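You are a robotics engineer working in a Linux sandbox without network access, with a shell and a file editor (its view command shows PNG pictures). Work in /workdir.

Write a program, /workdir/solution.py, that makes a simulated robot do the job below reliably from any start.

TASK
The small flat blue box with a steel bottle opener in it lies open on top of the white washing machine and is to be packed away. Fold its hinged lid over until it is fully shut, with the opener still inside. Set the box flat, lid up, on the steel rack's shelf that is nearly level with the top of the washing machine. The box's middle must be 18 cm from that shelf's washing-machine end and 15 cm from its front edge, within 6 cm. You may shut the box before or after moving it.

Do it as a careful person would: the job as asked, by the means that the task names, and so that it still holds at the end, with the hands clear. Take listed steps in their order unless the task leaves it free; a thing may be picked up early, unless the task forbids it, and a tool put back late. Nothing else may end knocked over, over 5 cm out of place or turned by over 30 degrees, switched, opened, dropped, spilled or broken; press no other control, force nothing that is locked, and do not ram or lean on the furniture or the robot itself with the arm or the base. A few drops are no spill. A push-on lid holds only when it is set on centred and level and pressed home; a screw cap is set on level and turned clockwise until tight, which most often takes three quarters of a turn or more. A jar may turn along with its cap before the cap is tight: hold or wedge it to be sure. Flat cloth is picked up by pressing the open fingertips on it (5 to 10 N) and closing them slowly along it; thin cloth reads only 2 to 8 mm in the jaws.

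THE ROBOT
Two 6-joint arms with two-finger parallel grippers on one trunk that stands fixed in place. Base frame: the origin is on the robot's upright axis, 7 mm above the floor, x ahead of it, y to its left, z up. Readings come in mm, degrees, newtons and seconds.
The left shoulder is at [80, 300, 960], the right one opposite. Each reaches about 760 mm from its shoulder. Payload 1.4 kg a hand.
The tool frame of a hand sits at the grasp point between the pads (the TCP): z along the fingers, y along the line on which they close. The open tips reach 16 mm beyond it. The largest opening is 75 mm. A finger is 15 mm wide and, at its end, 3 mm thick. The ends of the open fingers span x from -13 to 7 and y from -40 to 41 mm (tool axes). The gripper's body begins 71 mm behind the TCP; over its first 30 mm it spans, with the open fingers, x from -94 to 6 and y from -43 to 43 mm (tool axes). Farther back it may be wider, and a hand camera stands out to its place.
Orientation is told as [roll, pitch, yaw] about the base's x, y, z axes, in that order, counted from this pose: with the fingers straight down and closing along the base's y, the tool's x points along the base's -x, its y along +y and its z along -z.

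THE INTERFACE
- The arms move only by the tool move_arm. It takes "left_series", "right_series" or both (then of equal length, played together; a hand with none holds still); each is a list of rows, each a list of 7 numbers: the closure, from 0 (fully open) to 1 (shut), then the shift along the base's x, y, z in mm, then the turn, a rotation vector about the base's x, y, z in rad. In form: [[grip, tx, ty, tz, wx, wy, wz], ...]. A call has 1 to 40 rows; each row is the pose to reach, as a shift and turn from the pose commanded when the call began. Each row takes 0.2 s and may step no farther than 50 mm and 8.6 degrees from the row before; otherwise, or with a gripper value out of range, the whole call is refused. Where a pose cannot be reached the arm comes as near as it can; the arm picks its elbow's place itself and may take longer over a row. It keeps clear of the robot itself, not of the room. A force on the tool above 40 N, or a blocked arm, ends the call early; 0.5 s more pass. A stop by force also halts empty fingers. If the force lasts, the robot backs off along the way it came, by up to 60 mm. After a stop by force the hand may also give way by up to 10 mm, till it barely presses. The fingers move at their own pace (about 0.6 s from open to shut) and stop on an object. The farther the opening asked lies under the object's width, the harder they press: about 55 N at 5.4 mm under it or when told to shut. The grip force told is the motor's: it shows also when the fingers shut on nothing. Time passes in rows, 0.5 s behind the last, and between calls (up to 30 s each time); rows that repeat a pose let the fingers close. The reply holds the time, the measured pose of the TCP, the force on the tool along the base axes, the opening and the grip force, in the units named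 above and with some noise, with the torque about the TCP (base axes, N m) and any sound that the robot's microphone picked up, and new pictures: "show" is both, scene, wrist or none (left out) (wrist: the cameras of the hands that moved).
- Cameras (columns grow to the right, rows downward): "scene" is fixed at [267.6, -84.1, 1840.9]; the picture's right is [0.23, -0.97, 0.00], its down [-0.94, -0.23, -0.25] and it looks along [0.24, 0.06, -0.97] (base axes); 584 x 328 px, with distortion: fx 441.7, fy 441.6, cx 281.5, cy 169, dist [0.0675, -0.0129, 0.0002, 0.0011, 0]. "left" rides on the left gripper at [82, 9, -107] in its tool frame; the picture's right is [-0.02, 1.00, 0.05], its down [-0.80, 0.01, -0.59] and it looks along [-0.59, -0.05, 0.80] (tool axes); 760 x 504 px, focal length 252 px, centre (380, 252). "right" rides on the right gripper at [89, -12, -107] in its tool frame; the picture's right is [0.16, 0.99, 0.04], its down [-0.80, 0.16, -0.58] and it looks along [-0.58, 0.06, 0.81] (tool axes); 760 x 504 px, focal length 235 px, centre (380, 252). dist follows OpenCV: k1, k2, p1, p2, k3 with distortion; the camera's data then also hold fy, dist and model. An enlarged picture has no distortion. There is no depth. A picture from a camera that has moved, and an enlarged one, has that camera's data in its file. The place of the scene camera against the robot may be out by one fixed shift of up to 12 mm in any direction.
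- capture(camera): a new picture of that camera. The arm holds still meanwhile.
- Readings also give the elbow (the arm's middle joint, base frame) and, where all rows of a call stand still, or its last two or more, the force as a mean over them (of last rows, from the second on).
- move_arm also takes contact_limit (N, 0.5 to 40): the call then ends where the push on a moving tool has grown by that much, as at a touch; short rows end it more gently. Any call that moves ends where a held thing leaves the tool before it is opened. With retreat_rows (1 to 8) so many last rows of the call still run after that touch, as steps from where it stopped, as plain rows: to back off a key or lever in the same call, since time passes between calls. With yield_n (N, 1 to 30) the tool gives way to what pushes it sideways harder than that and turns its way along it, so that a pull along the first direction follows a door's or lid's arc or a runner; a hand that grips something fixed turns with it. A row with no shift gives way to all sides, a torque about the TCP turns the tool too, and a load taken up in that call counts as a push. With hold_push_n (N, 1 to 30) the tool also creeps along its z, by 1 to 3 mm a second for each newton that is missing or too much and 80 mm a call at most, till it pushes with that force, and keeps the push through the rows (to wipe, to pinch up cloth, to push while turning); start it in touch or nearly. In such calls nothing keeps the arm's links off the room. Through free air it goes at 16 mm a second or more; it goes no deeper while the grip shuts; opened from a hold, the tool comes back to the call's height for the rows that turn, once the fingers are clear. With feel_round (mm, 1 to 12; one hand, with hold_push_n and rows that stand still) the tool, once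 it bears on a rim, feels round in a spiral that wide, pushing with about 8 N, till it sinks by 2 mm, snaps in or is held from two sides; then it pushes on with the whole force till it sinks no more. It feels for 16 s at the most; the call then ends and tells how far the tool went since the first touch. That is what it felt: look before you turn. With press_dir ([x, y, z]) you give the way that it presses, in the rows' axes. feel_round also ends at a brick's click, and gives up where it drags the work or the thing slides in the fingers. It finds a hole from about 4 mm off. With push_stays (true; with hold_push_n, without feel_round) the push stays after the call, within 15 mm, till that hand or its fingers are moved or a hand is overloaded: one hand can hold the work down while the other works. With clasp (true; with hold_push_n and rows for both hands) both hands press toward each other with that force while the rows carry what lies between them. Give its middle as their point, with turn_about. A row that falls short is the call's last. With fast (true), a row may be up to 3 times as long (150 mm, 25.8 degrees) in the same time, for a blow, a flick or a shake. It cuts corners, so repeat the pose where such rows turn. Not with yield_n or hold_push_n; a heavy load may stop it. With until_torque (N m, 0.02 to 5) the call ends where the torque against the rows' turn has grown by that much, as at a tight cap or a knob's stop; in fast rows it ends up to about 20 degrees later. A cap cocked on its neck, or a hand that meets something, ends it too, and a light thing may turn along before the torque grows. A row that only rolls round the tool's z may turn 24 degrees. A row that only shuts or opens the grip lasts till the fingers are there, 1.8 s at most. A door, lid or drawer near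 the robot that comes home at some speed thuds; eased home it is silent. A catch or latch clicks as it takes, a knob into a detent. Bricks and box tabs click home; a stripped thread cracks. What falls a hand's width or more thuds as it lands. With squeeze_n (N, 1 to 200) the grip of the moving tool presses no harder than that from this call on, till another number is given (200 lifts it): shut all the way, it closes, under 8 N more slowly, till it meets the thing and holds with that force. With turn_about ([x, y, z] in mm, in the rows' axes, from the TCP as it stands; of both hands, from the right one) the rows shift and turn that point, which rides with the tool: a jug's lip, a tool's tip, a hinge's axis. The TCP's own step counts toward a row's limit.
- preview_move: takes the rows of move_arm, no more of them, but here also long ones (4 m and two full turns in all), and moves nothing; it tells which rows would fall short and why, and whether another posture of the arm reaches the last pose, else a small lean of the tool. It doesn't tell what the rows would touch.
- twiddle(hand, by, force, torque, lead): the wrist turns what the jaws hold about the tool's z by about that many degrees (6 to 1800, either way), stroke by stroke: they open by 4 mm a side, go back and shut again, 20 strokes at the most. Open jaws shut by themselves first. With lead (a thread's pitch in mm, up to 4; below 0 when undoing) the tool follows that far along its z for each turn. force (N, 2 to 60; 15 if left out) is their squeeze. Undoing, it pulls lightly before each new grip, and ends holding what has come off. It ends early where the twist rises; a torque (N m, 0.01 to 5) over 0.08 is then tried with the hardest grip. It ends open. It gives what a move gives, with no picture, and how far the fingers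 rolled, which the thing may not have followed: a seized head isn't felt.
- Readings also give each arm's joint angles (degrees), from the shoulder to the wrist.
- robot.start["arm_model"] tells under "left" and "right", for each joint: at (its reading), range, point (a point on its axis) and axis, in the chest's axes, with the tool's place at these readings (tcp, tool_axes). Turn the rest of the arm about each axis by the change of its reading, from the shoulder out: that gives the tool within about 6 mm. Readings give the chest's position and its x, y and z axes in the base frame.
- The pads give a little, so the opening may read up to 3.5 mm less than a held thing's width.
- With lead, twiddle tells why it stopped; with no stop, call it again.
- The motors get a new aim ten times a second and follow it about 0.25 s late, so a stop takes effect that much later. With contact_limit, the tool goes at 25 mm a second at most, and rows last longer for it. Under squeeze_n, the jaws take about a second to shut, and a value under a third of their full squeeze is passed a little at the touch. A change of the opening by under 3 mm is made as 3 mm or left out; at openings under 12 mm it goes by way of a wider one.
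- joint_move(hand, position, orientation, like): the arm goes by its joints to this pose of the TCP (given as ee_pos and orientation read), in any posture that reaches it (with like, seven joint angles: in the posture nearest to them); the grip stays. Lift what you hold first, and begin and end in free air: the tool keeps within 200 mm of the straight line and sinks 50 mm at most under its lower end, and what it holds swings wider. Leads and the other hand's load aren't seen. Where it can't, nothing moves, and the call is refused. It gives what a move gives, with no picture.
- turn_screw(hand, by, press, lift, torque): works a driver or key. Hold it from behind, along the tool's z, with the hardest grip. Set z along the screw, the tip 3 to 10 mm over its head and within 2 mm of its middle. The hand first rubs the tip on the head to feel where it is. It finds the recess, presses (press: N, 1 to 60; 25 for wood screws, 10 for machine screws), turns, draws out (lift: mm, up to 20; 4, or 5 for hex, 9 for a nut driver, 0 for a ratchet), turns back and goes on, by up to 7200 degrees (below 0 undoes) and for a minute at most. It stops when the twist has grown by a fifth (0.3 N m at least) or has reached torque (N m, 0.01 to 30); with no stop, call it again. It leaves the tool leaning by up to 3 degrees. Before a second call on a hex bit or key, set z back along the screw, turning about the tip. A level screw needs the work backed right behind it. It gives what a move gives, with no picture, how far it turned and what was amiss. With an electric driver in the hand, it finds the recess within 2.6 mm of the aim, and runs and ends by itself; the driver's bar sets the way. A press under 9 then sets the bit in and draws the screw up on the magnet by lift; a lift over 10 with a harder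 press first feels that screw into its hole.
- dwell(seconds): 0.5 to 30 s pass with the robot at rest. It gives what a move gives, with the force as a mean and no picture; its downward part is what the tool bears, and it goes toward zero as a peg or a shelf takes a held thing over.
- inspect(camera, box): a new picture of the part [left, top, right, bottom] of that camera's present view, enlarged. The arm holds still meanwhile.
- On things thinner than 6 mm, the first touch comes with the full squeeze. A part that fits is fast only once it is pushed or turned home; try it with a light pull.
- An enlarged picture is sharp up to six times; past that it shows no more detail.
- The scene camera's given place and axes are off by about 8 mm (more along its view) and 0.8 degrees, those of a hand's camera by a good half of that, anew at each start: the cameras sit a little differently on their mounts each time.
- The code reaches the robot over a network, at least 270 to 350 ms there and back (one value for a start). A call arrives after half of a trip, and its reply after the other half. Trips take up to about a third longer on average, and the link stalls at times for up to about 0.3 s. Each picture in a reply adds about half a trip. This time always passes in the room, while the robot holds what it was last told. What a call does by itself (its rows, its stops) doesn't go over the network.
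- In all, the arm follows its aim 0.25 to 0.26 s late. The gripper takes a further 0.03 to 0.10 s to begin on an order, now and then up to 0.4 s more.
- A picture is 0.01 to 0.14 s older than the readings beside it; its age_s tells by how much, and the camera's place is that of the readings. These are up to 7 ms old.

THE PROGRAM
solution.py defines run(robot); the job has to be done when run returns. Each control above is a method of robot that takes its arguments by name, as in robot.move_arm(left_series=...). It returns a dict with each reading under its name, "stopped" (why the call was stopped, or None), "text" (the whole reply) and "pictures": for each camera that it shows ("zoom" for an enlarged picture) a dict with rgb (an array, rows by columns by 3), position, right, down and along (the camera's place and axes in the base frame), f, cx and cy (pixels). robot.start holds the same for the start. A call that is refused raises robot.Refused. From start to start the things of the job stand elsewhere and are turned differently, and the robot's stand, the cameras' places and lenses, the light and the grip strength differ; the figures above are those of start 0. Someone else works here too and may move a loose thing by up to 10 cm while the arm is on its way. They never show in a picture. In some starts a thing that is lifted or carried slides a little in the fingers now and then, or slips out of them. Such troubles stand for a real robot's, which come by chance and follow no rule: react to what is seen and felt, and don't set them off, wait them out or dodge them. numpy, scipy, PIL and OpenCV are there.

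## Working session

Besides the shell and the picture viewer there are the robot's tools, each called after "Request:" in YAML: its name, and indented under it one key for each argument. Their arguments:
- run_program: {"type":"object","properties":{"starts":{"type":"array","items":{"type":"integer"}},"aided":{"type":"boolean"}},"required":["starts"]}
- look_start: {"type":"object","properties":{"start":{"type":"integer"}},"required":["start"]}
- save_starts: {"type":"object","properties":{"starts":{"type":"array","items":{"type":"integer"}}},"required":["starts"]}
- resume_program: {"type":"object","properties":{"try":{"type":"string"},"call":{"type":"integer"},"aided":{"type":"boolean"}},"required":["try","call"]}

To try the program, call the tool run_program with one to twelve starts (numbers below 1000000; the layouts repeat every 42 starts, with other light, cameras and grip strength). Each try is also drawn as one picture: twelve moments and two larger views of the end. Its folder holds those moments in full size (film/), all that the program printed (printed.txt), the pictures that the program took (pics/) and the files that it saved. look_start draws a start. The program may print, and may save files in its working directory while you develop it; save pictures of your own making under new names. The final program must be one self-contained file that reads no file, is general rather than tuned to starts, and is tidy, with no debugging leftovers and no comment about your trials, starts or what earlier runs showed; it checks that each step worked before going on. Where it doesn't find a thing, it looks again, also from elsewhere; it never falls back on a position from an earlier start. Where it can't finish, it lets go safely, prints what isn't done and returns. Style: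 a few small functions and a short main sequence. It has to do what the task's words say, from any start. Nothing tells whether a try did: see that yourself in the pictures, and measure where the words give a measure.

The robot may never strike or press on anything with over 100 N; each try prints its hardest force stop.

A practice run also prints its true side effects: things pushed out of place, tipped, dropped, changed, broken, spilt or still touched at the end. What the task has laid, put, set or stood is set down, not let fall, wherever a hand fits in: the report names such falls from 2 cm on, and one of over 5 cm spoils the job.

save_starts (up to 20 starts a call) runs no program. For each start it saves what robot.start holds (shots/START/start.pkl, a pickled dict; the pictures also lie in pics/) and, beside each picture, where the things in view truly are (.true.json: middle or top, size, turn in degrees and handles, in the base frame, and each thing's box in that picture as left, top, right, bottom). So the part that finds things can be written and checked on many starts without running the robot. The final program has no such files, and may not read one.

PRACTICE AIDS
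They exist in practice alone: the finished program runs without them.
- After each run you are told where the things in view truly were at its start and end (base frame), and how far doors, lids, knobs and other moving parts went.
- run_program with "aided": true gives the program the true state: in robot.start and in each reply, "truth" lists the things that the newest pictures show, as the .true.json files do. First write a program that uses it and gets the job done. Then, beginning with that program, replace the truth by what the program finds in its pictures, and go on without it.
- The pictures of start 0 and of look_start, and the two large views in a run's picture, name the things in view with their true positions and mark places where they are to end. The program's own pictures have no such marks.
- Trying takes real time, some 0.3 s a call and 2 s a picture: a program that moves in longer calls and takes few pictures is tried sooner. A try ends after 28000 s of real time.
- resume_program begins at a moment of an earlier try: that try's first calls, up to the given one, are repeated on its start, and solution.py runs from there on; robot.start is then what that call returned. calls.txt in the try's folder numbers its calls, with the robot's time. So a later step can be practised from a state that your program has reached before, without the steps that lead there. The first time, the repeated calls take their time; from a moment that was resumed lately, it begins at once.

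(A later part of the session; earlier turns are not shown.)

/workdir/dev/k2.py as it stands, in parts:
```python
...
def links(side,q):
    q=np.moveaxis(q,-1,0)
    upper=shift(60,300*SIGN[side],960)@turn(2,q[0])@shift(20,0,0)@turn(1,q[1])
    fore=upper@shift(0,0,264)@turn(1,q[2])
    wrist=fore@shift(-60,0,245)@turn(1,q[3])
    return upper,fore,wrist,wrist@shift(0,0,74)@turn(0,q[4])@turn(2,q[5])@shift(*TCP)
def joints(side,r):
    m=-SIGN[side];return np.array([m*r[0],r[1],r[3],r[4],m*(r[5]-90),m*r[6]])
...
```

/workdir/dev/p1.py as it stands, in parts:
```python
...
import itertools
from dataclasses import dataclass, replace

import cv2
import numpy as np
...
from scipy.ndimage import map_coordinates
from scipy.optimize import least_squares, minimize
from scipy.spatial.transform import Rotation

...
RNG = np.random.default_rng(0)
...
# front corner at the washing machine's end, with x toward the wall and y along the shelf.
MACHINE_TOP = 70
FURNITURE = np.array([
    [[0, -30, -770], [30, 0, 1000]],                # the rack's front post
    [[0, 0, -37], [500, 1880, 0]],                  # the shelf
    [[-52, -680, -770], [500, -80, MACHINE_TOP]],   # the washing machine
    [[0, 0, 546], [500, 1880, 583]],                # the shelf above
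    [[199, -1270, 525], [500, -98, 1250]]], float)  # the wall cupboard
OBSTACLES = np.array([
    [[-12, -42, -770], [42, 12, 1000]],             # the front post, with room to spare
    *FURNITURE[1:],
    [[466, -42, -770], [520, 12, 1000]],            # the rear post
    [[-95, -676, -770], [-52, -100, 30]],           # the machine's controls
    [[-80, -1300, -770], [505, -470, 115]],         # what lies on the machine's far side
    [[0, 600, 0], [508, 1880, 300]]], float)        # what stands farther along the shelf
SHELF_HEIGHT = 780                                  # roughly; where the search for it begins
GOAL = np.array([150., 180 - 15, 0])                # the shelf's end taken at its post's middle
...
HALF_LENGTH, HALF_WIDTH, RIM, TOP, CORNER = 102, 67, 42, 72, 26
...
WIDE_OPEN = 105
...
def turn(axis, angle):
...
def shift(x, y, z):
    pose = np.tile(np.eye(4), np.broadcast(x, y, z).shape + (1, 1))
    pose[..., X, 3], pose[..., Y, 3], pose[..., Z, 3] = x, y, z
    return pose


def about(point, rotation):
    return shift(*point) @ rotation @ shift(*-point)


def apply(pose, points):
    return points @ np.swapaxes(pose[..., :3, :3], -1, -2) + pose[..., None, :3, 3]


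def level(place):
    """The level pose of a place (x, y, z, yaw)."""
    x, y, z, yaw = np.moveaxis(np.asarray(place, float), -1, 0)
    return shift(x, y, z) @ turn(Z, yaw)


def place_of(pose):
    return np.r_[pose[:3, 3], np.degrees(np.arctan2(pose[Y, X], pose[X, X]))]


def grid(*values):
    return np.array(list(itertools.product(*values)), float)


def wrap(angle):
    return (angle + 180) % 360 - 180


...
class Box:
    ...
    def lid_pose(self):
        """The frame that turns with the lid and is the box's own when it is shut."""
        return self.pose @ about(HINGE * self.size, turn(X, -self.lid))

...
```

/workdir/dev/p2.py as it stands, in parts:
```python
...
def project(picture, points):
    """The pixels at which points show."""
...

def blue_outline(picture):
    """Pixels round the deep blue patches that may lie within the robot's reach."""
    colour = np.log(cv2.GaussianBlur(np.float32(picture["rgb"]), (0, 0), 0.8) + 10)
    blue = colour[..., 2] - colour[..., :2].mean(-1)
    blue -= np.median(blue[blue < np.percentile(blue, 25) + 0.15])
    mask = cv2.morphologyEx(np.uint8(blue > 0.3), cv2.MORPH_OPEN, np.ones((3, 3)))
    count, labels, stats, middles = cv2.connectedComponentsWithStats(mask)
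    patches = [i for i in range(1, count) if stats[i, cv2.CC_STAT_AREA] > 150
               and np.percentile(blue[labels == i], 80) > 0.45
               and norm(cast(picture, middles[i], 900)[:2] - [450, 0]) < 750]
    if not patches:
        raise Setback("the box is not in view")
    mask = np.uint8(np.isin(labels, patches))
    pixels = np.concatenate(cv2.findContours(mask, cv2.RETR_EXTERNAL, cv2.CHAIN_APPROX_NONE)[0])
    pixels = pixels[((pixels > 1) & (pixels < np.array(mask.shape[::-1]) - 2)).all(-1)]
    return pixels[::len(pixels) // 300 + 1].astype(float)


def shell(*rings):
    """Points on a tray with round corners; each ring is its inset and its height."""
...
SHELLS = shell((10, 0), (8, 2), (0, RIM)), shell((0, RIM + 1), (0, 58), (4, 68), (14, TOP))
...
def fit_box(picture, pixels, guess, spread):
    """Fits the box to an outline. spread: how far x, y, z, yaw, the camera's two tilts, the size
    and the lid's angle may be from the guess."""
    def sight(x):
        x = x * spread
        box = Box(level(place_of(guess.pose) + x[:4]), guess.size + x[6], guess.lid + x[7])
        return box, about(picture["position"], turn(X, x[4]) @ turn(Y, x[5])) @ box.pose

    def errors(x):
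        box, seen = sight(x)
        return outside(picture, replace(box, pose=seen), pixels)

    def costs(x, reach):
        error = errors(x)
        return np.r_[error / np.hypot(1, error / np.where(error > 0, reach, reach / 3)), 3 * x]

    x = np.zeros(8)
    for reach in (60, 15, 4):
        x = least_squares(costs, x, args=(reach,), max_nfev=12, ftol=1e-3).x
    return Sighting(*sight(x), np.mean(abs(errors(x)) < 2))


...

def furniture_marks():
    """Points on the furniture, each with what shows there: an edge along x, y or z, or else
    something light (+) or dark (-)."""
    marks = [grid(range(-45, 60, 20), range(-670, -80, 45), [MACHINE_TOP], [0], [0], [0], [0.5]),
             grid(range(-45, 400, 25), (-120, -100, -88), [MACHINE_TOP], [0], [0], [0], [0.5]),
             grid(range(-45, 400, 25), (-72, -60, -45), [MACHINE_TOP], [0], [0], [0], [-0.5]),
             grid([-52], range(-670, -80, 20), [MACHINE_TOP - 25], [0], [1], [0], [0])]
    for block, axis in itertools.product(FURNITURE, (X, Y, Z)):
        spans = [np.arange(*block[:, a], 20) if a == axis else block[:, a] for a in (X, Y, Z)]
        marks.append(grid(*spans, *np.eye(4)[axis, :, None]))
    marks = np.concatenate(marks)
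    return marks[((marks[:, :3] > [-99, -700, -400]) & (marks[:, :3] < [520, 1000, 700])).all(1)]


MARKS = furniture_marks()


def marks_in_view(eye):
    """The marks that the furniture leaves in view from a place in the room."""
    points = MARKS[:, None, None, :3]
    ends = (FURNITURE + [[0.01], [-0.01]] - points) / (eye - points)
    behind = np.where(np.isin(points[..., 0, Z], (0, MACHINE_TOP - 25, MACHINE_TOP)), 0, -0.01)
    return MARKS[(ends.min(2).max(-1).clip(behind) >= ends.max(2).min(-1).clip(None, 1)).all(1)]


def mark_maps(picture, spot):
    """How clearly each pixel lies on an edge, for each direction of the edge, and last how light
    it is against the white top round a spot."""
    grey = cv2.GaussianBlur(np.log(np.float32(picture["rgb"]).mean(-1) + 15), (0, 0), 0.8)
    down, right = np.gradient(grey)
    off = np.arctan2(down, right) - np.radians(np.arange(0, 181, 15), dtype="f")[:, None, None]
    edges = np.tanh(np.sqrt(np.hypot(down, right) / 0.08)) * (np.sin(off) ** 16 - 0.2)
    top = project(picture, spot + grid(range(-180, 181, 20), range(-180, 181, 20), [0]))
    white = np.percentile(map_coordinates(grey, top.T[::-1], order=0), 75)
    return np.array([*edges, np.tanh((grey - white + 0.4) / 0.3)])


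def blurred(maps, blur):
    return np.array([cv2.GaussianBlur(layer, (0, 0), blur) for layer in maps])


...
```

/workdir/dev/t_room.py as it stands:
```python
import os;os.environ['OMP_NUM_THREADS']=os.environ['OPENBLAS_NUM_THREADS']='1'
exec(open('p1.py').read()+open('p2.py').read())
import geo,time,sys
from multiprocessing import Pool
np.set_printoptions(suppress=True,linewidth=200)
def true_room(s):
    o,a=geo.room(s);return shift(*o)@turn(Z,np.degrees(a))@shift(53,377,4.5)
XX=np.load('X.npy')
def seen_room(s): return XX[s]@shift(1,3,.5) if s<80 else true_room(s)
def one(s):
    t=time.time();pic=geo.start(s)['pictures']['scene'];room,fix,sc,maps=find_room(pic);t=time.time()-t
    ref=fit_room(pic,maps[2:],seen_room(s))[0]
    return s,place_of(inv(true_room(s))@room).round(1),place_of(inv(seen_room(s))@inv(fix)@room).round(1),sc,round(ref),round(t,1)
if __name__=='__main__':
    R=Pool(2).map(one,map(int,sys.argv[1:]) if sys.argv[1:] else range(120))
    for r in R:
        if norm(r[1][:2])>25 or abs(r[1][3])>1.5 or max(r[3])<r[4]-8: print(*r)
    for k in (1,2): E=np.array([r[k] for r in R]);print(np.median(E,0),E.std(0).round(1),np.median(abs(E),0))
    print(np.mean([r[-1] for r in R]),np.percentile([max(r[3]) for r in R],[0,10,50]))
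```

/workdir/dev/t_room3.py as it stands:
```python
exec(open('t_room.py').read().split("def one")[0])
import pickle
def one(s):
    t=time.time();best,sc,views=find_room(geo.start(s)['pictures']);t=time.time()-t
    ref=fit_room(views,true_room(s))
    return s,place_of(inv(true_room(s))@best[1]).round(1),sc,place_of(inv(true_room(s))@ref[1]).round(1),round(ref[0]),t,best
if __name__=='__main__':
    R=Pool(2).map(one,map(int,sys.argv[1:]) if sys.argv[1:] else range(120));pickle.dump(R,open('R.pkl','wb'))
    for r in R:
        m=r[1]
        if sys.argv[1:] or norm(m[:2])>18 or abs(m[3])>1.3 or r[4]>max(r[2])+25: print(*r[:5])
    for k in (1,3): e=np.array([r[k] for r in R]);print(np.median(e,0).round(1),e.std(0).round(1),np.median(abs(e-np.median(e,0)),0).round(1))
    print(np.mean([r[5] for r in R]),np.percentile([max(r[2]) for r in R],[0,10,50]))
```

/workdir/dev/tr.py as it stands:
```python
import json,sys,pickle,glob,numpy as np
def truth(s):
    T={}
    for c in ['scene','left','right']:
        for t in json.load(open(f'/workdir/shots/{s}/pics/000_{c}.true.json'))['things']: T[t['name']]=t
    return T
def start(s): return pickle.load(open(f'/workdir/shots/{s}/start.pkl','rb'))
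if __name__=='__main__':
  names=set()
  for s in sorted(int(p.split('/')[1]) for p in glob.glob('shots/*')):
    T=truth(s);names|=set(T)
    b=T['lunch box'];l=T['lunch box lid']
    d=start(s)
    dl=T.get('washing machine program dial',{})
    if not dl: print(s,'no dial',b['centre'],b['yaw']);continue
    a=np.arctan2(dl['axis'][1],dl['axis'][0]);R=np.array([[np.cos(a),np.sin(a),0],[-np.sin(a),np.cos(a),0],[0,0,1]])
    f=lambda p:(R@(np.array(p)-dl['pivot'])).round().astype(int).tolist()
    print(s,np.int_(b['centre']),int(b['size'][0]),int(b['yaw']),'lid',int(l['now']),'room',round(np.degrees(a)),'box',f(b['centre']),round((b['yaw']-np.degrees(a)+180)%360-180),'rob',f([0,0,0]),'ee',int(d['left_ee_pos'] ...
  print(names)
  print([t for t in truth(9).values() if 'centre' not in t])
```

```bash
cd /workdir/dev && python - <<'E'
s=open('p2.py').read()
s=s[:s.index('def furniture_marks')]
open('p2b.py','w').write('\n'+s[s.index('def blue_outline')-1:].rstrip('\n')+'\n')
s=s[:s.index('def blue_outline')]
s+='''def furniture_marks():
    """Points on the furniture, each with what shows there: an edge along x, y or z, or else
    something light (+) or dark (-)."""
    marks = [grid(range(-45, 60, 20), range(-670, -80, 45), MACHINE_TOP, 0, 0, 0, 0.5),
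             grid(range(-45, 400, 25), (-120, -100, -88), MACHINE_TOP, 0, 0, 0, 0.5),
             grid(range(-45, 400, 25), (-72, -60, -45), MACHINE_TOP, 0, 0, 0, -0.5),
             grid(-52, range(-670, -80, 20), MACHINE_SEAM, 0, 1, 0, 0)]
    for block, axis in itertools.product(FURNITURE, (X, Y, Z)):
        spans = [np.arange(*block[:, a], 20) if a == axis else block[:, a] for a in (X, Y, Z)]
        marks.append(grid(*spans, *np.eye(4)[axis]))
    marks = np.concatenate(marks)
    return marks[((marks[:, :3] > [-99, -700, -400]) & (marks[:, :3] < [520, 1000, 700])).all(1)]


MARKS = furniture_marks()


def marks_in_view(eye):
    """The marks on outlines and tops that the furniture leaves in view from a place in the room."""
    points = MARKS[:, None, None, :3]
    ends = (FURNITURE + [[0.01], [-0.01]] - points) / (eye - points + 1e-6)
    behind = np.where(np.isin(points[..., 0, Z], (0, MACHINE_SEAM, MACHINE_TOP)), 0, -0.01)
    return MARKS[(ends.min(2).max(-1).clip(behind) >= ends.max(2).min(-1).clip(None, 1)).all(1)]


class View:
    """What a picture shows of the furniture."""

    def __init__(self, picture, on_hand):
        self.picture = picture
        self.errors = np.repeat((8, 3) if on_hand else (9, 0.6), 3)    # of its place and its axes
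        self.slack = 2 if on_hand else 1
        grey = cv2.GaussianBlur(np.log(np.float32(picture["rgb"]).mean(-1) + 15), (0, 0), 0.8)
        down, right = np.gradient(grey)
        off = np.arctan2(down, right) - np.radians(np.arange(0, 181, 15), dtype="f")[:, None, None]
        edges = np.tanh(np.sqrt(np.hypot(down, right) / 0.08)) * (np.sin(off) ** 16 - 0.2)
        light = np.tanh((grey - np.percentile(grey, 88) + 0.4) / 0.3) * (not on_hand)
        self.sharp, self.soft = (np.array([cv2.GaussianBlur(m, (0, 0), blur) for m in (*edges, light)])
                                 for blur in (0.7, 10 if on_hand else 3.5))

    def pixels(self, marks, rooms):
        """Where marks show, and how far and which way a millimetre of their edge runs."""
        pixels = project(self.picture, apply(rooms, marks[:, :3]))
        return pixels, project(self.picture, apply(rooms, marks[:, :3] + marks[:, 3:6])) - pixels

    @staticmethod
    def evidence(maps, marks, pixels, run):
        """How well the picture bears out each mark."""
        layer = np.where(marks[:, 6], 13, np.degrees(np.arctan2(run[..., 1], run[..., 0])) % 180 / 15)
        length = np.minimum(3 * norm(run, axis=-1), 1.5) * (1 + (marks[:, Z] == MACHINE_TOP))
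        found = map_coordinates(maps, np.broadcast_arrays(layer, pixels[..., 1], pixels[..., 0]), order=1)
        return (marks[:, 6] + length) * found

    def scores(self, rooms, rough=False):
        maps, every = (self.soft, 3) if rough else (self.sharp, 1)
        eyes, scores = apply(inv(rooms), self.picture["position"][None])[:, 0], np.zeros(len(rooms))
        for cell in np.unique(eyes // 80, axis=0):
            near = (eyes // 80 == cell).all(1)
            marks = marks_in_view(eyes[near].mean(0))[::every]
            scores[near] = self.evidence(maps, marks, *self.pixels(marks, rooms[near])).sum(-1)
        return scores

    def nearest_edges(self, room, reach):
        """Pairs the room's edges with the picture's. Gives a function: their offsets for a room."""
        marks = marks_in_view(apply(inv(room), self.picture["position"]))
        marks = marks[marks[:, 6] == 0]
        pixels, run = self.pixels(marks, room)
        along = run / (norm(run, axis=1, keepdims=True) + 1e-9)
        across, steps = along[:, ::-1] * [1, -1], np.arange(-reach, reach + 0.1, 1 / 3)[:, None]
        pixels = pixels + self.slack * steps[..., None] * across
        found = np.mean([self.evidence(self.sharp, marks, pixels + k * along, run) for k in range(-4, 5, 2)], 0)
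        found *= np.exp(-(steps / reach) ** 2 / 2)
        clear = np.flatnonzero(found.max(0) > 0.15)
        points, pixels, across = marks[clear, :3], pixels[found.argmax(0)[clear], clear], across[clear]
        return lambda room: ((project(self.picture, apply(room, points)) - pixels) * across).sum(1) / self.slack


def fit_room(views, guess):
    """Moves the room, and each camera within its errors, till the edges meet.
    Gives a score, the room's frame and the scene camera's error."""
    def poses(x):
        room = level(place_of(guess) * [1, 1, 0, 1] + [0, 0, SHELF_HEIGHT, 0] + x[:4] * [99, 99, 10, 9])
        return room, [camera_error(view.picture, *view.errors * e) for view, e in zip(views, x[4:].reshape(-1, 6))]

    def costs(x, reach, edges):
        room, errors = poses(x)
        off = np.concatenate([offsets(error @ room) for offsets, error in zip(edges, errors)])
        return np.r_[off / np.hypot(1, 3 * off / reach), (2 + reach / 2) * x]

    x = np.zeros(4 + 6 * len(views))
    room, errors = poses(x)
    for reach in (14, 11, 8, 6, 4, 3):
        edges = [view.nearest_edges(error @ room, reach) for view, error in zip(views, errors)]
        x = least_squares(costs, x, args=(reach, edges), max_nfev=5).x
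        room, errors = poses(x)
    score = sum(view.scores(error @ room[None])[0] for view, error in zip(views, errors))
    return score - x @ x, room, errors[0]


def find_room(pictures):
    """Gives the room's frame and the scene camera's error."""
    views = [View(pictures[name], name != "scene") for name in ("scene", "left", "right")]
    stands = level(grid(range(-700, -200, 20), range(-400, 250, 20), -SHELF_HEIGHT, range(-66, 67, 3)))
    rooms = inv(stands[(apply(stands, grid(100, (-400, 400), 0))[..., X] < 0).all(-1)])
    scores, fits = sum(view.slack ** 1.5 * view.scores(rooms, rough=True) for view in views), []
    for _ in range(5):
        room = rooms[scores.argmax()]
        scores[norm((rooms - room) * [400, 0, 0, 1], axis=(1, 2)) < 35] = -np.inf
        fits.append(fit_room(views, room))
    for _ in range(12):
        room = max(fits, key=itemgetter(0))[1]
        fits.append(fit_room(views, room @ level(RNG.normal(0, [8, 8, 0, 2]))))
    return max(fits, key=itemgetter(0)), [round(f[0]) for f in fits], views
'''
s=s.replace('''def furniture_marks''','''def camera_error(picture, x, y, z, roll, pitch, yaw):
    """How things seem moved where a camera is not quite as its data say."""
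    return shift(x, y, z) @ about(picture["position"], turn(X, roll) @ turn(Y, pitch) @ turn(Z, yaw))


def furniture_marks''',1)
open('p2.py','w').write(s)
s=open('p1.py').read()
s=s.replace('itertools.product(*values)','itertools.product(*map(np.atleast_1d, values))').replace('from dataclasses import dataclass, replace\n','from dataclasses import dataclass, replace\nfrom operator import itemgetter\n').replace('least_squares, minimize\n','least_squares\nfrom scipy.sparse.csgraph import dijkstra\n')
open('p1.py','w').write(s)
E
python - <<'E'
exec(open('t_room.py').read().split("def one")[0])
import k2
print(np.percentile([true_room(s)[2,3] for s in range(42)],[0,10,50,90,100]))
e=[]
for s in range(120):
    d=geo.start(s)
    for side in ('left','right'): e.append(k2.links(side,k2.joints(side,d[side+'_joint angles']))[3][:3,3]-d[side+'_ee_pos'])
print(np.abs(e).max(0))
for s in range(42):
    T=geo.truth(s);b=T['lunch box'];r=inv(true_room(s));d=geo.start(s)
    f=lambda p:apply(r,np.array(p,float))[0].astype(int).tolist()
    print(s,'L',f([60,300,0])[:2],'R',f([60,-300,0])[:2],'box',f(b['centre'])[:2],int(wrap(b['yaw']+place_of(r)[3])),'ee',f(d['left_ee_pos']),f(d['right_ee_pos']),'gl',f(T['glasses case']['centre'])[:2] if 'glasses case' in T else '')
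E
(python t_room3.py > room.log 2>&1 &)
```

```text
Traceback (most recent call last):
  File "<stdin>", line 1, in <module>
  File "<string>", line 2, in <module>
  File "<string>", line 150, in <module>
  File "<string>", line 142, in furniture_marks
NameError: name 'MACHINE_SEAM' is not defined. Did you mean: 'MACHINE_TOP'?
```

```bash
cd /workdir/dev && sed -i 's/^MACHINE_TOP = 70/MACHINE_TOP, MACHINE_SEAM = 70, 45/' p1.py && python - <<'E'
exec(open('t_room.py').read().split("def one")[0])
import k2
print(np.percentile([true_room(s)[2,3] for s in range(42)],[0,10,50,90,100]))
e=[]
for s in range(120):
    d=geo.start(s)
    for side in ('left','right'): e.append(k2.links(side,k2.joints(side,d[side+'_joint angles']))[3][:3,3]-d[side+'_ee_pos'])
print(np.abs(e).max(0))
for s in range(42):
    T=geo.truth(s);b=T['lunch box'];r=inv(true_room(s));d=geo.start(s)
    f=lambda p:apply(r,np.array(p,float))[0].astype(int).tolist()
    print(s,'L',*f([60,300,0])[:2],'R',*f([60,-300,0])[:2],'box',*f(b['centre'])[:2],int(wrap(b['yaw']+place_of(r)[3])),'ee',*f(d['left_ee_pos']),*f(d['right_ee_pos']),'gl',*(f(T['glasses case']['centre'])[:2] if 'glasses case' in T else ''))
E
(python t_room3.py > room.log 2>&1 &)
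```

```text
[771.37006993 772.40955944 779.04379371 786.48113622 790.57006993]
[0.55329822 0.61931152 0.56648626]
0 L -400 322 R -418 -277 box 97 -203 23 ee -63 313 111 -81 -287 110 gl 211 -549
1 L -215 115 R -628 -319 box 117 -235 -49 ee 94 260 107 -381 -550 103 gl
2 L -393 333 R -346 -264 box 187 -225 -139 ee -56 360 105 -7 -237 104 gl
3 L -504 175 R -457 -422 box 183 -235 156 ee -167 202 103 -120 -395 101 gl
4 L -468 276 R -487 -323 box 52 -247 -77 ee -131 269 112 -150 -336 111 gl
5 L -366 246 R -326 -352 box 99 -281 -120 ee -28 267 101 -79 -337 100 gl
6 L -187 157 R -652 -221 box 92 -267 -179 ee 143 262 109 -442 -481 105 gl
7 L -456 229 R -440 -369 box 86 -266 50 ee -118 237 95 -193 -363 93 gl
8 L -356 229 R -425 -366 box 90 -242 88 ee -22 188 97 -182 -395 96 gl
9 L -404 303 R -354 -294 box 47 -225 -94 ee -67 331 104 -108 -273 103 gl
10 L -372 194 R -413 -403 box 197 -226 0 ee -35 173 99 -80 -427 97 gl
11 L -437 246 R -410 -352 box 96 -288 -148 ee -101 265 101 -165 -339 101 gl 154 -549
12 L -135 188 R -574 -220 box 156 -240 -156 ee 161 27 111 -347 -468 109 gl
13 L -375 282 R -322 -315 box 86 -268 -148 ee -41 311 111 -78 -293 108 gl
14 L -248 71 R -280 -527 box 172 -239 153 ee 88 55 108 56 -545 106 gl 232 -584
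15 L -376 252 R -370 -347 box 167 -231 -111 ee -40 256 108 -32 -340 107 gl
16 L -217 194 R -600 -267 box 110 -269 -28 ee 97 74 110 -342 -485 109 gl
17 L -415 289 R -367 -308 box 144 -239 -143 ee -77 315 106 -30 -284 104 gl 260 -586
18 L -394 261 R -431 -337 box 42 -215 86 ee -58 243 113 -188 -352 112 gl
19 L -457 305 R -508 -292 box 15 -250 86 ee -119 277 106 -263 -315 105 gl
20 L -316 251 R -357 -346 box 50 -281 -31 ee 20 226 105 -112 -363 104 gl
21 L -438 228 R -393 -369 box 172 -206 -32 ee -102 252 114 -56 -347 108 gl 171 -579
22 L -441 114 R -447 -485 box 117 -252 -50 ee -104 108 114 -109 -488 113 gl
23 L -386 267 R -451 -328 box 91 -281 80 ee -51 231 108 -204 -356 107 gl
24 L -417 331 R -368 -266 box 65 -214 13 ee -82 362 100 -123 -247 98 gl
25 L -346 283 R -398 -314 box 49 -234 139 ee -11 254 104 -153 -336 103 gl 257 -516
26 L -499 174 R -464 -424 box 68 -199 129 ee -167 196 101 -129 -403 96 gl
27 L -385 266 R -452 -330 box 85 -208 109 ee -49 229 113 -117 -370 111 gl
28 L -389 260 R -458 -335 box 63 -223 13 ee -54 220 112 -123 -376 99 gl
29 L -356 274 R -423 -321 box 26 -237 -74 ee -23 234 113 -87 -356 111 gl 212 -595
30 L -359 313 R -360 -286 box 56 -252 59 ee -19 313 107 -42 -398 105 gl 311 -562
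31 L -356 287 R -416 -309 box 140 -191 1 ee -20 252 107 -84 -345 105 gl 193 -549
32 L -252 199 R -286 -399 box 141 -241 175 ee 86 179 111 49 -420 109 gl 375 -577
33 L -352 302 R -317 -296 box 111 -221 43 ee -16 321 96 7 -386 95 gl 186 -527
34 L -241 275 R -310 -320 box 186 -210 -56 ee 96 239 100 26 -360 99 gl 293 -574
35 L -528 230 R -489 -368 box 139 -221 131 ee -191 251 107 -153 -344 106 gl
36 L -250 280 R -308 -316 box 137 -246 120 ee 85 246 108 -5 -454 99 gl 255 -545
37 L -323 276 R -347 -323 box 139 -292 71 ee 10 264 112 -101 -333 109 gl 233 -565
38 L -213 133 R -662 -264 box 72 -237 -43 ee 108 251 104 -437 -514 101 gl
39 L -326 360 R -385 -236 box 149 -238 125 ee 9 326 105 -141 -263 103 gl
40 L -333 306 R -402 -289 box 113 -225 89 ee 2 268 114 -156 -316 113 gl
41 L -192 127 R -651 -258 box 54 -264 82 ee -80 -86 118 -433 -513 112 gl
```

```bash
cd /workdir/dev && cat > p3.py <<'E'

# ---------------------------------------------------------------- the arms and their elbow room

SIDES = {"left": 1, "right": -1}
TCP = np.array([44, 0, 166.3])
LIMITS = np.array([[-148, -88, 14, -88, -88, -118], [148, 118, 175, 88, 88, 118]])
STIFFNESS = np.array([80, 80, 80, 20, 10, 10])      # of the joints, N m per rad
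PARKED = np.array([100, -10, 120, 60, 0, 0])        # for the left arm
TRUNK = np.array([                                  # as the left arm has it
    [[-70, -420, 0], [180, 420, 893]],              # the plate that bears the arms
    [[-60, -30, 0], [0, 30, 1600]],                 # the neck
    [[-120, -130, 1420], [80, 130, 1700]],          # the head
    [[-60, -700, 0], [130, -200, 1350]]], float)    # the other arm, parked

# Balls (x, y, z, radius) that fill the upper arm, the forearm, the wrist and the hand.
LINK_BALLS = [
    np.linspace([0, 0, 60, 48], [0, 0, 264, 48], 4),
    np.r_[[[-50, 0, 25, 48]], np.linspace([-60, 0, 70, 36], [-60, 0, 210, 33], 4)],
    np.array([[0, 18, 0, 36], [0, -18, 0, 36], [-35, 0, 35, 34], [-66, 0, 74, 38]]),
    np.r_[grid(-44, 0, (-175, -125), 36), grid((-76, -44, -12), (-30, 30), -85, 24),
          [[94, 0, -116, 28], [50, 0, -114, 14], [20, 0, -114, 14]]]]


def finger_balls(opening):
    return np.concatenate([grid(x, (-opening / 2 - r, opening / 2 + r), z, r)
                           for x, z, r in ((-5, 2, 1), ((-5, -35), -25, 6), ((-12, -38, -64), -55, 13))])


def joints_of(side, reply):
    first, second, _, *others = reply[side + "_joint angles"]
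    return (np.r_[first, second, others] - [0, 0, 0, 0, 90, 0]) * np.where([1, 0, 0, 0, 1, 1], -SIDES[side], 1)


def links(side, joints):
    q = np.moveaxis(joints, -1, 0)
    upper = shift(60, 300 * SIDES[side], 960) @ turn(Z, q[0]) @ shift(20, 0, 0) @ turn(Y, q[1])
    fore = upper @ shift(0, 0, 264) @ turn(Y, q[2])
    wrist = fore @ shift(-60, 0, 245) @ turn(Y, q[3])
    return upper, fore, wrist, wrist @ shift(0, 0, 74) @ turn(X, q[4]) @ turn(Z, q[5]) @ shift(*TCP)


def tool_pose(side, joints):
    return links(side, joints)[-1]


def joints_for(side, tool):
    """The joint angles for a pose of the tool; nan where it is too far."""
    x, y, z = np.moveaxis((tool @ shift(*-TCP))[..., :3, 3] - [60, 300 * SIDES[side], 960], -1, 0)
    yaw = np.arctan2(y, x)
    tool = turn(Z, -np.degrees(yaw)) @ tool
    pitch = np.arctan2(tool[..., X, Z], tool[..., Z, Z])
    out, up = np.hypot(x, y) - 20 - 74 * np.sin(pitch), z - 74 * np.cos(pitch)
    upper, fore = 264, np.hypot(60, 245)
    cosine = (out ** 2 + up ** 2 - upper ** 2 - fore ** 2) / (2 * upper * fore)
    bend = np.arccos(np.where(abs(cosine) < 1, cosine, np.nan))
    shoulder = np.arctan2(out, up) - np.arctan2(fore * np.sin(bend), upper + fore * cosine)
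    elbow = bend + np.arctan2(60, 245)
    roll, twist = -np.arcsin(tool[..., Y, Z].clip(-1, 1)), np.arctan2(tool[..., Y, X], tool[..., Y, Y])
    return wrap(np.degrees(np.stack([yaw, shoulder, elbow, pitch - shoulder - elbow, roll, twist], -1)))


def block_distance(points, blocks):
    points, nearest = np.float32(np.moveaxis(points, -1, 0)).copy(), np.inf
    for low, high in np.float32(blocks):
        gaps = np.array([np.maximum(a - p, p - b) for p, a, b in zip(points, low, high)])
        nearest = np.minimum(nearest, norm(gaps.clip(0), axis=0) + gaps.max(0).clip(None, 0))
    return nearest


def box_distance(points, box):
    """The distance from the box's two trays, the base and the lid."""
    nearest = np.inf
    for pose, floor in ((box.pose, 0), (box.lid_pose(), TOP)):
        x, y, z = np.moveaxis(apply(inv(pose), points) / box.size, -1, 0)
        x, y = abs(x) - HALF_LENGTH + CORNER, abs(y) - HALF_WIDTH + CORNER
        out = np.hypot(x.clip(0), y.clip(0)) + np.maximum(x, y).clip(None, 0) - CORNER
        beyond = (abs(z - (floor + RIM) / 2) - abs(floor - RIM) / 2).clip(0)
        nearest = np.minimum(nearest, np.minimum(np.hypot(out, beyond), np.hypot(out.clip(0), z - floor)))
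    return nearest * box.size


def nearness(gap):
    """1 at a touch, and next to nothing from 30 mm on."""
    return np.exp(-gap.clip(0) / 8) - gap.clip(None, 0) / 8


def arm_risk(room, side, joints, opening, box=None):
    """How near postures come to touching anything or to a joint's stop. From 1 on they won't do."""
    margin = np.minimum(joints - LIMITS[0], LIMITS[1] - joints)
    risk, valid = np.full(joints.shape[:-1], 99.), (margin > -5).all(-1)
    frames = links(side, joints[valid])
    balls = LINK_BALLS + [finger_balls(opening)]
    centres = np.concatenate([apply(frames[min(i, 3)], b[:, :3]) for i, b in enumerate(balls)], -2)
    gap = np.minimum(block_distance(apply(inv(room), centres), OBSTACLES),
                     block_distance(centres * [1, SIDES[side], 1], TRUNK))
    own = block_distance(apply(inv(frames[0]), centres[:, 11:]), [[[-50, -50, -70], [50, 50, 264]]])
    gap[:, 11:] = np.minimum(gap[:, 11:], own)
    if box:
        gap = np.minimum(gap, box_distance(centres, box))
    risk[valid] = norm(nearness(gap - np.concatenate(balls)[:, 3]), axis=-1) + nearness(2 * margin[valid]).sum(-1)
    return risk


def box_risk(room, box):
    """How near a box, or each of an array of them, comes to touching the furniture or the robot."""
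    points = np.concatenate(box.points(*(shell[::2] for shell in SHELLS)), -2)
    gap = np.minimum(block_distance(apply(inv(room), points), OBSTACLES), block_distance(points, TRUNK))
    return nearness(gap.min(-1) - 8)


# ---------------------------------------------------------------- planning

LIFT = 40           # how high the box is carried
STANDOFF = 65       # how far from its work a hand stops to look


@dataclass
class Grasp:
    on_lid: bool
    point: tuple        # on the box at size 1
    axes: np.ndarray    # the tool's

    @property
    def opening(self):
        return 75 if self.on_lid else 44

    def tool(self, box, back=0):
        """The tool's pose at the box, or drawn back from it."""
        frame = box.lid_pose() if self.on_lid else box.pose
        return frame @ shift(*np.multiply(self.point, box.size)) @ self.axes @ shift(0, 0, -back)


def all_grasps():
    """Pinches of the base's sloping walls, and grips across the lid's thickness."""
    walls = [(False, (x, -64, 28), turn(X, 187)) for x in (-55, 55)]
    walls += [(False, (99 * s, y, 28), turn(Z, 90 * s) @ turn(X, 187)) for s, y in grid((-1, 1), (-25, 5))]
    edges = [(True, (x, y, 57), turn(Z, way) @ turn(X, -90))
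             for s in (-1, 1) for x, y, way in ((50 * s, -42, 0), (70 * s, -35, 45 * s), (77 * s, -15, 90 * s))]
    return [Grasp(on_lid, point, axes @ turn(Y, pitch) @ turn(Z, flip)) for on_lid, point, axes in walls + edges
            for pitch, flip in grid((-20, 0, 20) if on_lid else (-45, -35, -20, 0, 20, 35, 45), (0, 180))]


GRASPS = all_grasps()


def lifted(box):
    return Box(shift(0, 0, LIFT) @ box.pose, box.size, WIDE_OPEN)


def grasp_risk(room, side, grasp, box):
    """The risk of taking up or setting down boxes, and whether the arm then is left of the post."""
    tools = grasp.tool(box), grasp.tool(box, STANDOFF), grasp.tool(lifted(box))
    joints = joints_for(side, np.array(tools))
    bearing = np.degrees(np.arctan2(room[Y, 3] - 300 * SIDES[side], room[X, 3] - 60))
    return arm_risk(room, side, joints, grasp.opening).max(0), joints[0, ..., 0] > bearing
E
cat > t_plan.py <<'E'
import os;os.environ['OMP_NUM_THREADS']=os.environ['OPENBLAS_NUM_THREADS']='1'
exec(compile(''.join(open(f).read() for f in ('p1.py','p2.py','p2b.py','p3.py')),'sol','exec'))
import geo,time,sys
from multiprocessing import Pool
np.set_printoptions(suppress=True,linewidth=200,precision=2)
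def true_room(s):
    o,a=geo.room(s);return shift(*o)@turn(Z,np.degrees(a))@shift(53,377,4.5)
def true_box(s):
    T=geo.truth(s);b=T['lunch box'];k=b['size'][0]/204
    return Box(level([*b['centre'][:2],b['centre'][2]-21*k,b['yaw']]),k,T['lunch box lid']['now'])
E
python - <<'E'
exec(open('t_plan.py').read())
for lid in (105,73):
  box=Box(np.eye(4),1.,lid);out=[]
  for g in GRASPS:
    b=np.r_[LINK_BALLS[3],finger_balls(g.opening)];c=apply(g.tool(box),b[:,:3])
    out.append(int(min((box_distance(c,box)-b[:,3]).min(),(c[:,2]-b[:,3]).min())))
  print(np.reshape(out[:84],(6,14)));print(np.reshape(out[84:],(6,6)))
E
cat room.log
```

```text
[[-23   3   0   7  18  18  12  18   0  18  -2  18  -1  15]
 [ 15  -1  18  -2  18   0  18  12  18  18   7   0   3 -23]
 [ 15  -5  18  -4  18  -4  17  -1  -3 -21 -29 -15 -32 -11]
 [ 15  -6  18  -1  18   8   0 -16 -26  -9 -29  -9 -21  -8]
 [-11 -32 -15 -29 -21  -3  -1  17  -4  18  -4  18  -5  15]
 [ -8 -21  -9 -29  -9 -26 -16   0   8  18  -1  18  -6  15]]
[[ 22   8  22  22  22  22]
 [ 22  22  22  22  22  22]
 [ 22  22  15   2 -12 -30]
 [ 22  22  22  22   8  22]
 [ 22  22  22  22  22  22]
 [-30 -12   2  15  22  22]]
[[-23   3   0   7  18  18  12  18   0  18  -2  18  -1  15]
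 [ 15  -1  18  -2  18   0  18  12  18  18   7   0   3 -23]
 [ 15  -5  18  -4   4  -7 -16 -16 -26  -6 -29  -9 -27 -23]
 [ 15  -6   1  -1  -4 -11 -23  -3 -17  -5 -23 -23 -21 -24]
 [-23 -27  -9 -29  -6 -26 -16 -16  -7   4  -4  18  -5  15]
 [-24 -21 -23 -23  -5 -17  -3 -23 -11  -4  -1   1  -6  15]]
[[ 22   8  22  22  22  22]
 [ 22  22  22  22  22  22]
 [ 22  22  18   9  -8 -22]
 [ 22  22  22  22   8  22]
 [ 22  22  22  22  22  22]
 [-22  -8   9  18  22  22]]
```

```bash
cd /workdir/dev && python - <<'E'
s=open('p1.py').read()
s=s.replace('[[-80, -1300, -770], [505, -470, 115]],','[[60, -1300, -770], [500, -435, 125]], ').replace('[[466, -42, -770], [520, 12, 1000]]','[[458, -42, -770], [512, 12, 1000]]').replace("    [[-95, -676","    [[500, -1300, -770], [600, 1880, 1250]],        # the wall\n    [[-95, -680")
open('p1.py','w').write(s)
s=open('p3.py').read()
s=s[:s.index('def all_grasps')].rstrip('\n')+'''

    def fits(self, box):
        balls = np.r_[LINK_BALLS[-1], finger_balls(self.opening)]
        centres = apply(self.tool(box), balls[:, :3])
        return (np.minimum(box_distance(centres, box), centres[:, Z] - box.pose[Z, 3]) > balls[:, 3] + 8).all()


def all_grasps():
    """Pinches of the base's sloping walls, and grips across the lid's thickness."""
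    walls = [(False, (x, -64, 28), turn(X, 187)) for x in (-55, 55)]
    walls += [(False, (99 * s, y, 28), turn(Z, 90 * s) @ turn(X, 187)) for s, y in grid((-1, 1), (-25, 5))]
    edges = [(True, (x, y, 57), turn(Z, way) @ turn(X, -90))
             for s in (-1, 1) for x, y, way in ((50 * s, -42, 0), (70 * s, -35, 45 * s), (77 * s, -15, 90 * s))]
    return [Grasp(on_lid, point, axes @ turn(Y, pitch) @ turn(Z, flip)) for on_lid, point, axes in walls + edges
            for pitch, flip in grid((-20, 0, 20) if on_lid else (-45, -35, -20, 0, 20, 35, 45), (0, 180))]


def lifted(box):
    return Box(shift(0, 0, LIFT) @ box.pose, box.size, WIDE_OPEN)


@dataclass
class Stroke:
    risk: float
    side: str
    path: np.ndarray


def plan_stroke(room, boxes, points, tip=FINGERTIPS):
    """The best way to lead a tip, given in the shut hand's frame, through points while the box is
    as in boxes. points has a row for each stage and a column for each choice."""
    pitch, roll, twist = grid(range(90, 181, 15), range(-60, 61, 30), range(-90, 91, 30)).T
    strokes = []
    for side, sign in SIDES.items():
        x, y, _ = points[0].mean(0) - [60, 300 * sign, 0]
        axes = turn(Z, np.degrees(np.arctan2(y, x))) @ turn(Y, pitch) @ turn(X, roll) @ turn(Z, twist)
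        tools = (shift(*points.transpose(2, 0, 1))[:, :, None] @ axes @ shift(*-tip)).reshape(len(boxes), -1, 4, 4)
        paths = joints_for(side, tools)
        risk = np.max([arm_risk(room, side, joints, 0, box) for joints, box in zip(paths, boxes)], 0)
        best = np.argmin(risk + 0.2 * tools[0, :, Z, Z])
        strokes.append(Stroke(risk[best], side, paths[:, best]))
    return min(strokes, key=attrgetter("risk"))


def plan_swing(room, box, angle):
    """A stroke that pushes the lid over to an angle, from which it goes on by its own weight."""
    lead, y, z = (14, -36, TOP) if angle < box.lid else (-14, -45, RIM)
    angles = np.linspace(box.lid + lead, angle, 4)
    points = [apply(replace(box, lid=a).lid_pose(), grid((-60, 0, 60), y, z) * box.size) for a in angles]
    return plan_stroke(room, [replace(box, lid=a - lead) for a in angles], np.array(points))


def plan_press(room, box):
    """A stroke down to just above the folded lid, by its catch."""
    points = [apply(box.pose, grid((-30, 0, 30), -38, TOP + above) * box.size) for above in (STANDOFF, 15)]
    return plan_stroke(room, [replace(box, lid=0)] * 2, np.array(points))


class Transfers:
    """For each place where the box can stand, what it takes to get it from there to the goal.
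    A leg of the way is made with one hand and one grasp, the arm staying on one side of the post."""

    def __init__(self, room, size):
        yaws = range(-180, 180, 15)
        goals = grid(GOAL[X] + [0, -15, 15], GOAL[Y] + [0, -15, 15], 0, yaws)
        self.room, self.places = room, np.r_[goals, grid(range(70, 400, 45), range(70, 300, 45), 0, yaws),
                                             grid(range(30, 400, 45), range(-330, -149, 45), MACHINE_TOP, yaws)]
        boxes = Box(room @ level(self.places), size, WIDE_OPEN)
        grasps = [grasp for grasp in all_grasps() if grasp.fits(Box(np.eye(4), size, WIDE_OPEN))]
        self.legs = list(itertools.product(SIDES, grasps, (False, True)))
        self.effort = np.array([1 + 0.4 * grasp.on_lid for _, grasp, _ in self.legs])
        self.risks = self.risks_at(boxes) + box_risk(room, lifted(boxes))
        self.risks[self.risks >= 1] = np.inf
        shutting = [plan_swing(room, box, FALLS_SHUT).risk + plan_press(room, box).risk
                    for box in (Box(pose, size, WIDE_OPEN) for pose in boxes.pose[:len(yaws)])]
        self.shutting = shutting
        self.to_go = np.full(len(self.places), np.inf)
        self.to_go[:len(goals)] = np.resize(shutting, len(goals)) + norm(goals[:, :3] - GOAL, axis=1) / 80
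        for _ in range(3):
            from_here = self.effort + (self.risks + self.to_go).min(1)
            self.to_go = np.minimum(self.to_go, (self.risks + from_here[:, None]).min(0))

    def risks_at(self, box):
        """For each kind of leg, the risk of taking up or setting down the box."""
        risks = []
        for side, grasp, _ in self.legs[::2]:
            joints = joints_for(side, np.array([grasp.tool(box), grasp.tool(box, STANDOFF), grasp.tool(lifted(box))]))
            risk = arm_risk(self.room, side, joints, grasp.opening).max(0)
            x, y, _ = apply(self.room, FURNITURE[0]).mean(0) - [60, 300 * SIDES[side], 0]
            left_of_post = joints[0, ..., 0] > np.degrees(np.arctan2(y, x))
            risks += [np.where(left_of_post == left, risk, np.inf) for left in (False, True)]
        return np.array(risks)
'''
s=s.replace("STANDOFF = 65       # how far from its work a hand stops to look\n","STANDOFF = 65       # how far from its work a hand stops to look\nFALLS_SHUT = 50     # an angle from which the lid sinks by itself\nFINGERTIPS = np.array([-3, 0, 16])\n")
open('p3.py','w').write(s)
E
sed -i 's/from operator import itemgetter/from operator import attrgetter, itemgetter/' p1.py
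cat > t_plan2.py <<'E'
exec(open('t_plan.py').read())
def gname(g): return ('lid' if g.on_lid else 'wall')+str([int(v) for v in g.point[:2]]).replace(' ','')
def one(s):
    t=time.time();room,box=true_room(s),true_box(s);T=Transfers(room,box.size);t=time.time()-t
    out=f'{s} ({t:.0f}s) open {plan_swing(room,box,102).risk if box.lid<95 else 0:.2f}'
    r=T.risks_at(replace(box,lid=105));
    for k in range(4):
        c=r[:,None]+T.effort[:,None]+T.risks+T.to_go;m,p=np.unravel_index(c.argmin(),c.shape)
        if k==0: out+=f' total {c.min():.1f}'
        if not np.isfinite(c.min()):break
        out+=f' | {T.legs[m][0][0]}{"<" if T.legs[m][2] else ">"} {gname(T.legs[m][1])} {r[m]:.2f} {str(T.places[p].astype(int).tolist()).replace(" ","")} {T.risks[m,p]:.2f}'
        if p<216 and T.to_go[p]>=T.shutting[p%24]-1e-9: out+=f' shut {T.shutting[p%24]:.2f}';break
        r=T.risks[:,p]
    return out
if __name__=='__main__':
    for o in Pool(2).imap(one,map(int,sys.argv[1:]) if sys.argv[1:] else range(42)): print(o,flush=True)
E
cat room.log; time python t_plan2.py
```

```text
0 (3s) open 0.03 total 2.6 | r> wall[-55,-64] 0.05 [30,-240,70,0] 0.07 | r< lid[-70,-35] 0.03 [150,165,0,45] 0.02 shut 0.09
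1 (3s) open 0.00 total 2.8 | l> wall[-55,-64] 0.04 [120,-195,70,-60] 0.16 | l< lid[-70,-35] 0.07 [150,165,0,0] 0.02 shut 0.10
2 (3s) open 0.01 total 2.8 | r> wall[99,-25] 0.13 [165,-150,70,-45] 0.13 | l< lid[-77,-15] 0.03 [150,165,0,15] 0.02 shut 0.07
3 (2s) open 0.08 total 4.2 | r> lid[70,-35] 0.00 [160,70,0,-150] 0.28 | l< wall[55,-64] 0.44 [135,165,0,165] 0.17 shut 0.68
4 (2s) open 0.02 total 2.6 | r> wall[-99,-25] 0.06 [30,-240,70,0] 0.04 | r< lid[-77,-15] 0.02 [150,165,0,45] 0.02 shut 0.09
5 (3s) open 0.02 total 2.6 | r> wall[99,-25] 0.04 [165,-150,70,-45] 0.06 | l< lid[-70,-35] 0.02 [150,165,0,15] 0.02 shut 0.08
6 (3s) open 0.01 total 3.0 | l> wall[55,-64] 0.04 [165,-150,70,-150] 0.30 | l< wall[-99,-25] 0.12 [150,165,0,-135] 0.16 shut 0.40
7 (2s) open 0.12 total 2.9 | r> wall[-55,-64] 0.23 [30,-285,70,0] 0.07 | r< lid[-77,-15] 0.02 [150,165,0,45] 0.03 shut 0.11
8 (3s) open 0.00 total 3.3 | r> lid[-70,-35] 0.16 [30,-285,70,15] 0.12 | r< lid[-70,-35] 0.02 [150,165,0,60] 0.09 shut 0.08
9 (3s) open 0.02 total 2.7 | r> wall[55,-64] 0.09 [30,-285,70,0] 0.08 | r< lid[-70,-35] 0.02 [150,165,0,45] 0.02 shut 0.09
10 (3s) open 0.02 total 2.8 | r> wall[-99,-25] 0.19 [165,-195,70,-60] 0.08 | l< lid[-77,-15] 0.04 [150,165,0,45] 0.02 shut 0.09
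11 (3s) open 0.01 total 2.8 | r> lid[70,-35] 0.00 [205,115,0,-150] 0.18 | l< wall[55,-64] 0.06 [150,165,0,150] 0.06 shut 0.09
12 (3s) open 0.03 total 3.9 | l> wall[55,-64] 0.54 [120,-195,70,-165] 0.11 | l< wall[-99,-25] 0.66 [150,165,0,-135] 0.24 shut 0.31
13 (3s) open 0.02 total 2.2 | r> lid[70,-35] 0.00 [150,165,0,-120] 0.12 shut 0.70
14 (3s) open 0.29 total 2.8 | r> lid[70,-35] 0.00 [205,115,0,-150] 0.17 | l< wall[55,-64] 0.06 [150,165,0,135] 0.06 shut 0.15
15 (3s) open 0.02 total 2.6 | r> wall[99,5] 0.04 [120,-195,70,-60] 0.05 | l< lid[-77,-15] 0.05 [150,165,0,30] 0.02 shut 0.07
16 (3s) open 0.04 total 3.2 | l> wall[-55,-64] 0.06 [165,-195,70,-45] 0.47 | l< lid[-70,-35] 0.11 [150,165,0,-30] 0.02 shut 0.11
17 (3s) open 0.00 total 2.7 | r> lid[70,-35] 0.01 [205,115,0,-150] 0.09 | l< wall[55,-64] 0.05 [150,165,0,135] 0.05 shut 0.07
18 (3s) open 0.47 total 3.0 | l> lid[70,-35] 0.21 [70,115,0,150] 0.08 | l< wall[55,-64] 0.12 [150,165,0,150] 0.07 shut 0.10
19 (2s) open 0.81 total 2.8 | l> lid[70,-35] 0.04 [70,160,0,165] 0.05 | l< wall[55,-64] 0.07 [150,165,0,150] 0.07 shut 0.14
20 (3s) open 0.00 total 2.6 | r> wall[-99,-25] 0.02 [30,-240,70,0] 0.03 | r< lid[-70,-35] 0.02 [150,165,0,45] 0.02 shut 0.08
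21 (2s) open 0.02 total 2.6 | r> wall[-99,5] 0.05 [30,-285,70,0] 0.04 | r< lid[-70,-35] 0.02 [150,165,0,45] 0.03 shut 0.08
22 (2s) open 0.01 total 2.9 | l> wall[-55,-64] 0.09 [210,-150,70,-30] 0.13 | l< lid[-70,-35] 0.13 [150,165,0,30] 0.02 shut 0.08
23 (3s) open 0.53 total 3.1 | r> lid[-70,-35] 0.07 [30,-240,70,15] 0.09 | r< lid[-77,-15] 0.02 [150,165,0,45] 0.02 shut 0.07
24 (3s) open 0.00 total 1.5 | r< lid[-70,-35] 0.00 [150,165,0,45] 0.02 shut 0.08
25 (3s) open 0.11 total 2.7 | r> lid[70,-35] 0.00 [205,70,0,-165] 0.07 | l< wall[55,-64] 0.07 [150,165,0,120] 0.07 shut 0.07
26 (2s) open 0.70 total 3.2 | l> lid[70,-35] 0.00 [70,70,0,150] 0.13 | l< lid[77,-15] 0.10 [150,165,0,120] 0.03 shut 0.11
27 (3s) open 1.44 total 2.6 | l> lid[70,-35] 0.01 [70,160,0,165] 0.05 | l< wall[55,-64] 0.05 [150,165,0,135] 0.05 shut 0.06
28 (3s) open 0.02 total 1.5 | r< lid[-77,-15] 0.00 [150,165,0,45] 0.02 shut 0.08
29 (3s) open 0.03 total 2.6 | r> wall[-99,-25] 0.04 [30,-285,70,-15] 0.03 | r< lid[-77,-15] 0.03 [150,165,0,45] 0.02 shut 0.08
30 (3s) open 0.07 total 2.7 | r> wall[-55,-64] 0.13 [30,-285,70,0] 0.07 | r< lid[-70,-35] 0.02 [150,165,0,30] 0.02 shut 0.10
31 (3s) open 0.02 total 2.6 | r> wall[-99,5] 0.06 [30,-240,70,0] 0.04 | r< lid[-70,-35] 0.03 [150,165,0,45] 0.02 shut 0.09
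32 (4s) open 0.05 total 2.0 | r> lid[70,-35] 0.01 [150,165,0,-120] 0.30 shut 0.31
33 (4s) open 0.10 total 2.7 | r> wall[-55,-64] 0.07 [30,-240,70,15] 0.07 | r< lid[-70,-35] 0.02 [150,165,0,45] 0.02 shut 0.09
34 (4s) open 0.02 total 1.5 | l< lid[-70,-35] 0.00 [150,165,0,-30] 0.02 shut 0.13
35 (2s) open 0.76 total 3.5 | l> lid[77,-15] 0.00 [70,70,0,150] 0.09 | l< wall[55,-64] 0.12 [150,165,0,165] 0.08 shut 0.79
36 (4s) open 0.00 total 2.6 | r> lid[-50,-42] 0.01 [165,-150,70,120] 0.05 | l< wall[55,-64] 0.04 [150,165,0,135] 0.05 shut 0.07
37 (3s) open 0.37 total 3.0 | r> lid[-70,-35] 0.01 [30,-285,70,0] 0.02 | r< lid[-70,-35] 0.03 [150,165,0,45] 0.02 shut 0.09
38 (3s) open 0.01 total 3.1 | l> wall[-55,-64] 0.07 [120,-150,70,-45] 0.16 | l< lid[-70,-35] 0.28 [150,165,0,0] 0.02 shut 0.13
39 (3s) open 0.19 total 2.5 | l> lid[77,-15] 0.01 [135,180,0,165] 0.13 shut 0.71
40 (3s) open 0.81 total 3.2 | r> lid[-70,-35] 0.13 [210,-150,70,75] 0.03 | l< lid[77,-15] 0.07 [150,165,0,105] 0.07 shut 0.08
41 (3s) open 0.38 total 3.7 | l> lid[-50,-42] 0.01 [165,-150,70,105] 0.14 | l< wall[55,-64] 0.67 [150,165,0,120] 0.20 shut 0.32
real	1m5.448s
user	1m3.994s
sys	0m0.654s
```

```bash
cd /workdir/dev && cat room.log; ps aux | grep t_room | head -3; wc -l p*.py
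```

```text
  111 p1.py
  138 p2.py
  186 p2_old.py
   87 p2b.py
  224 p3.py
  746 total
```

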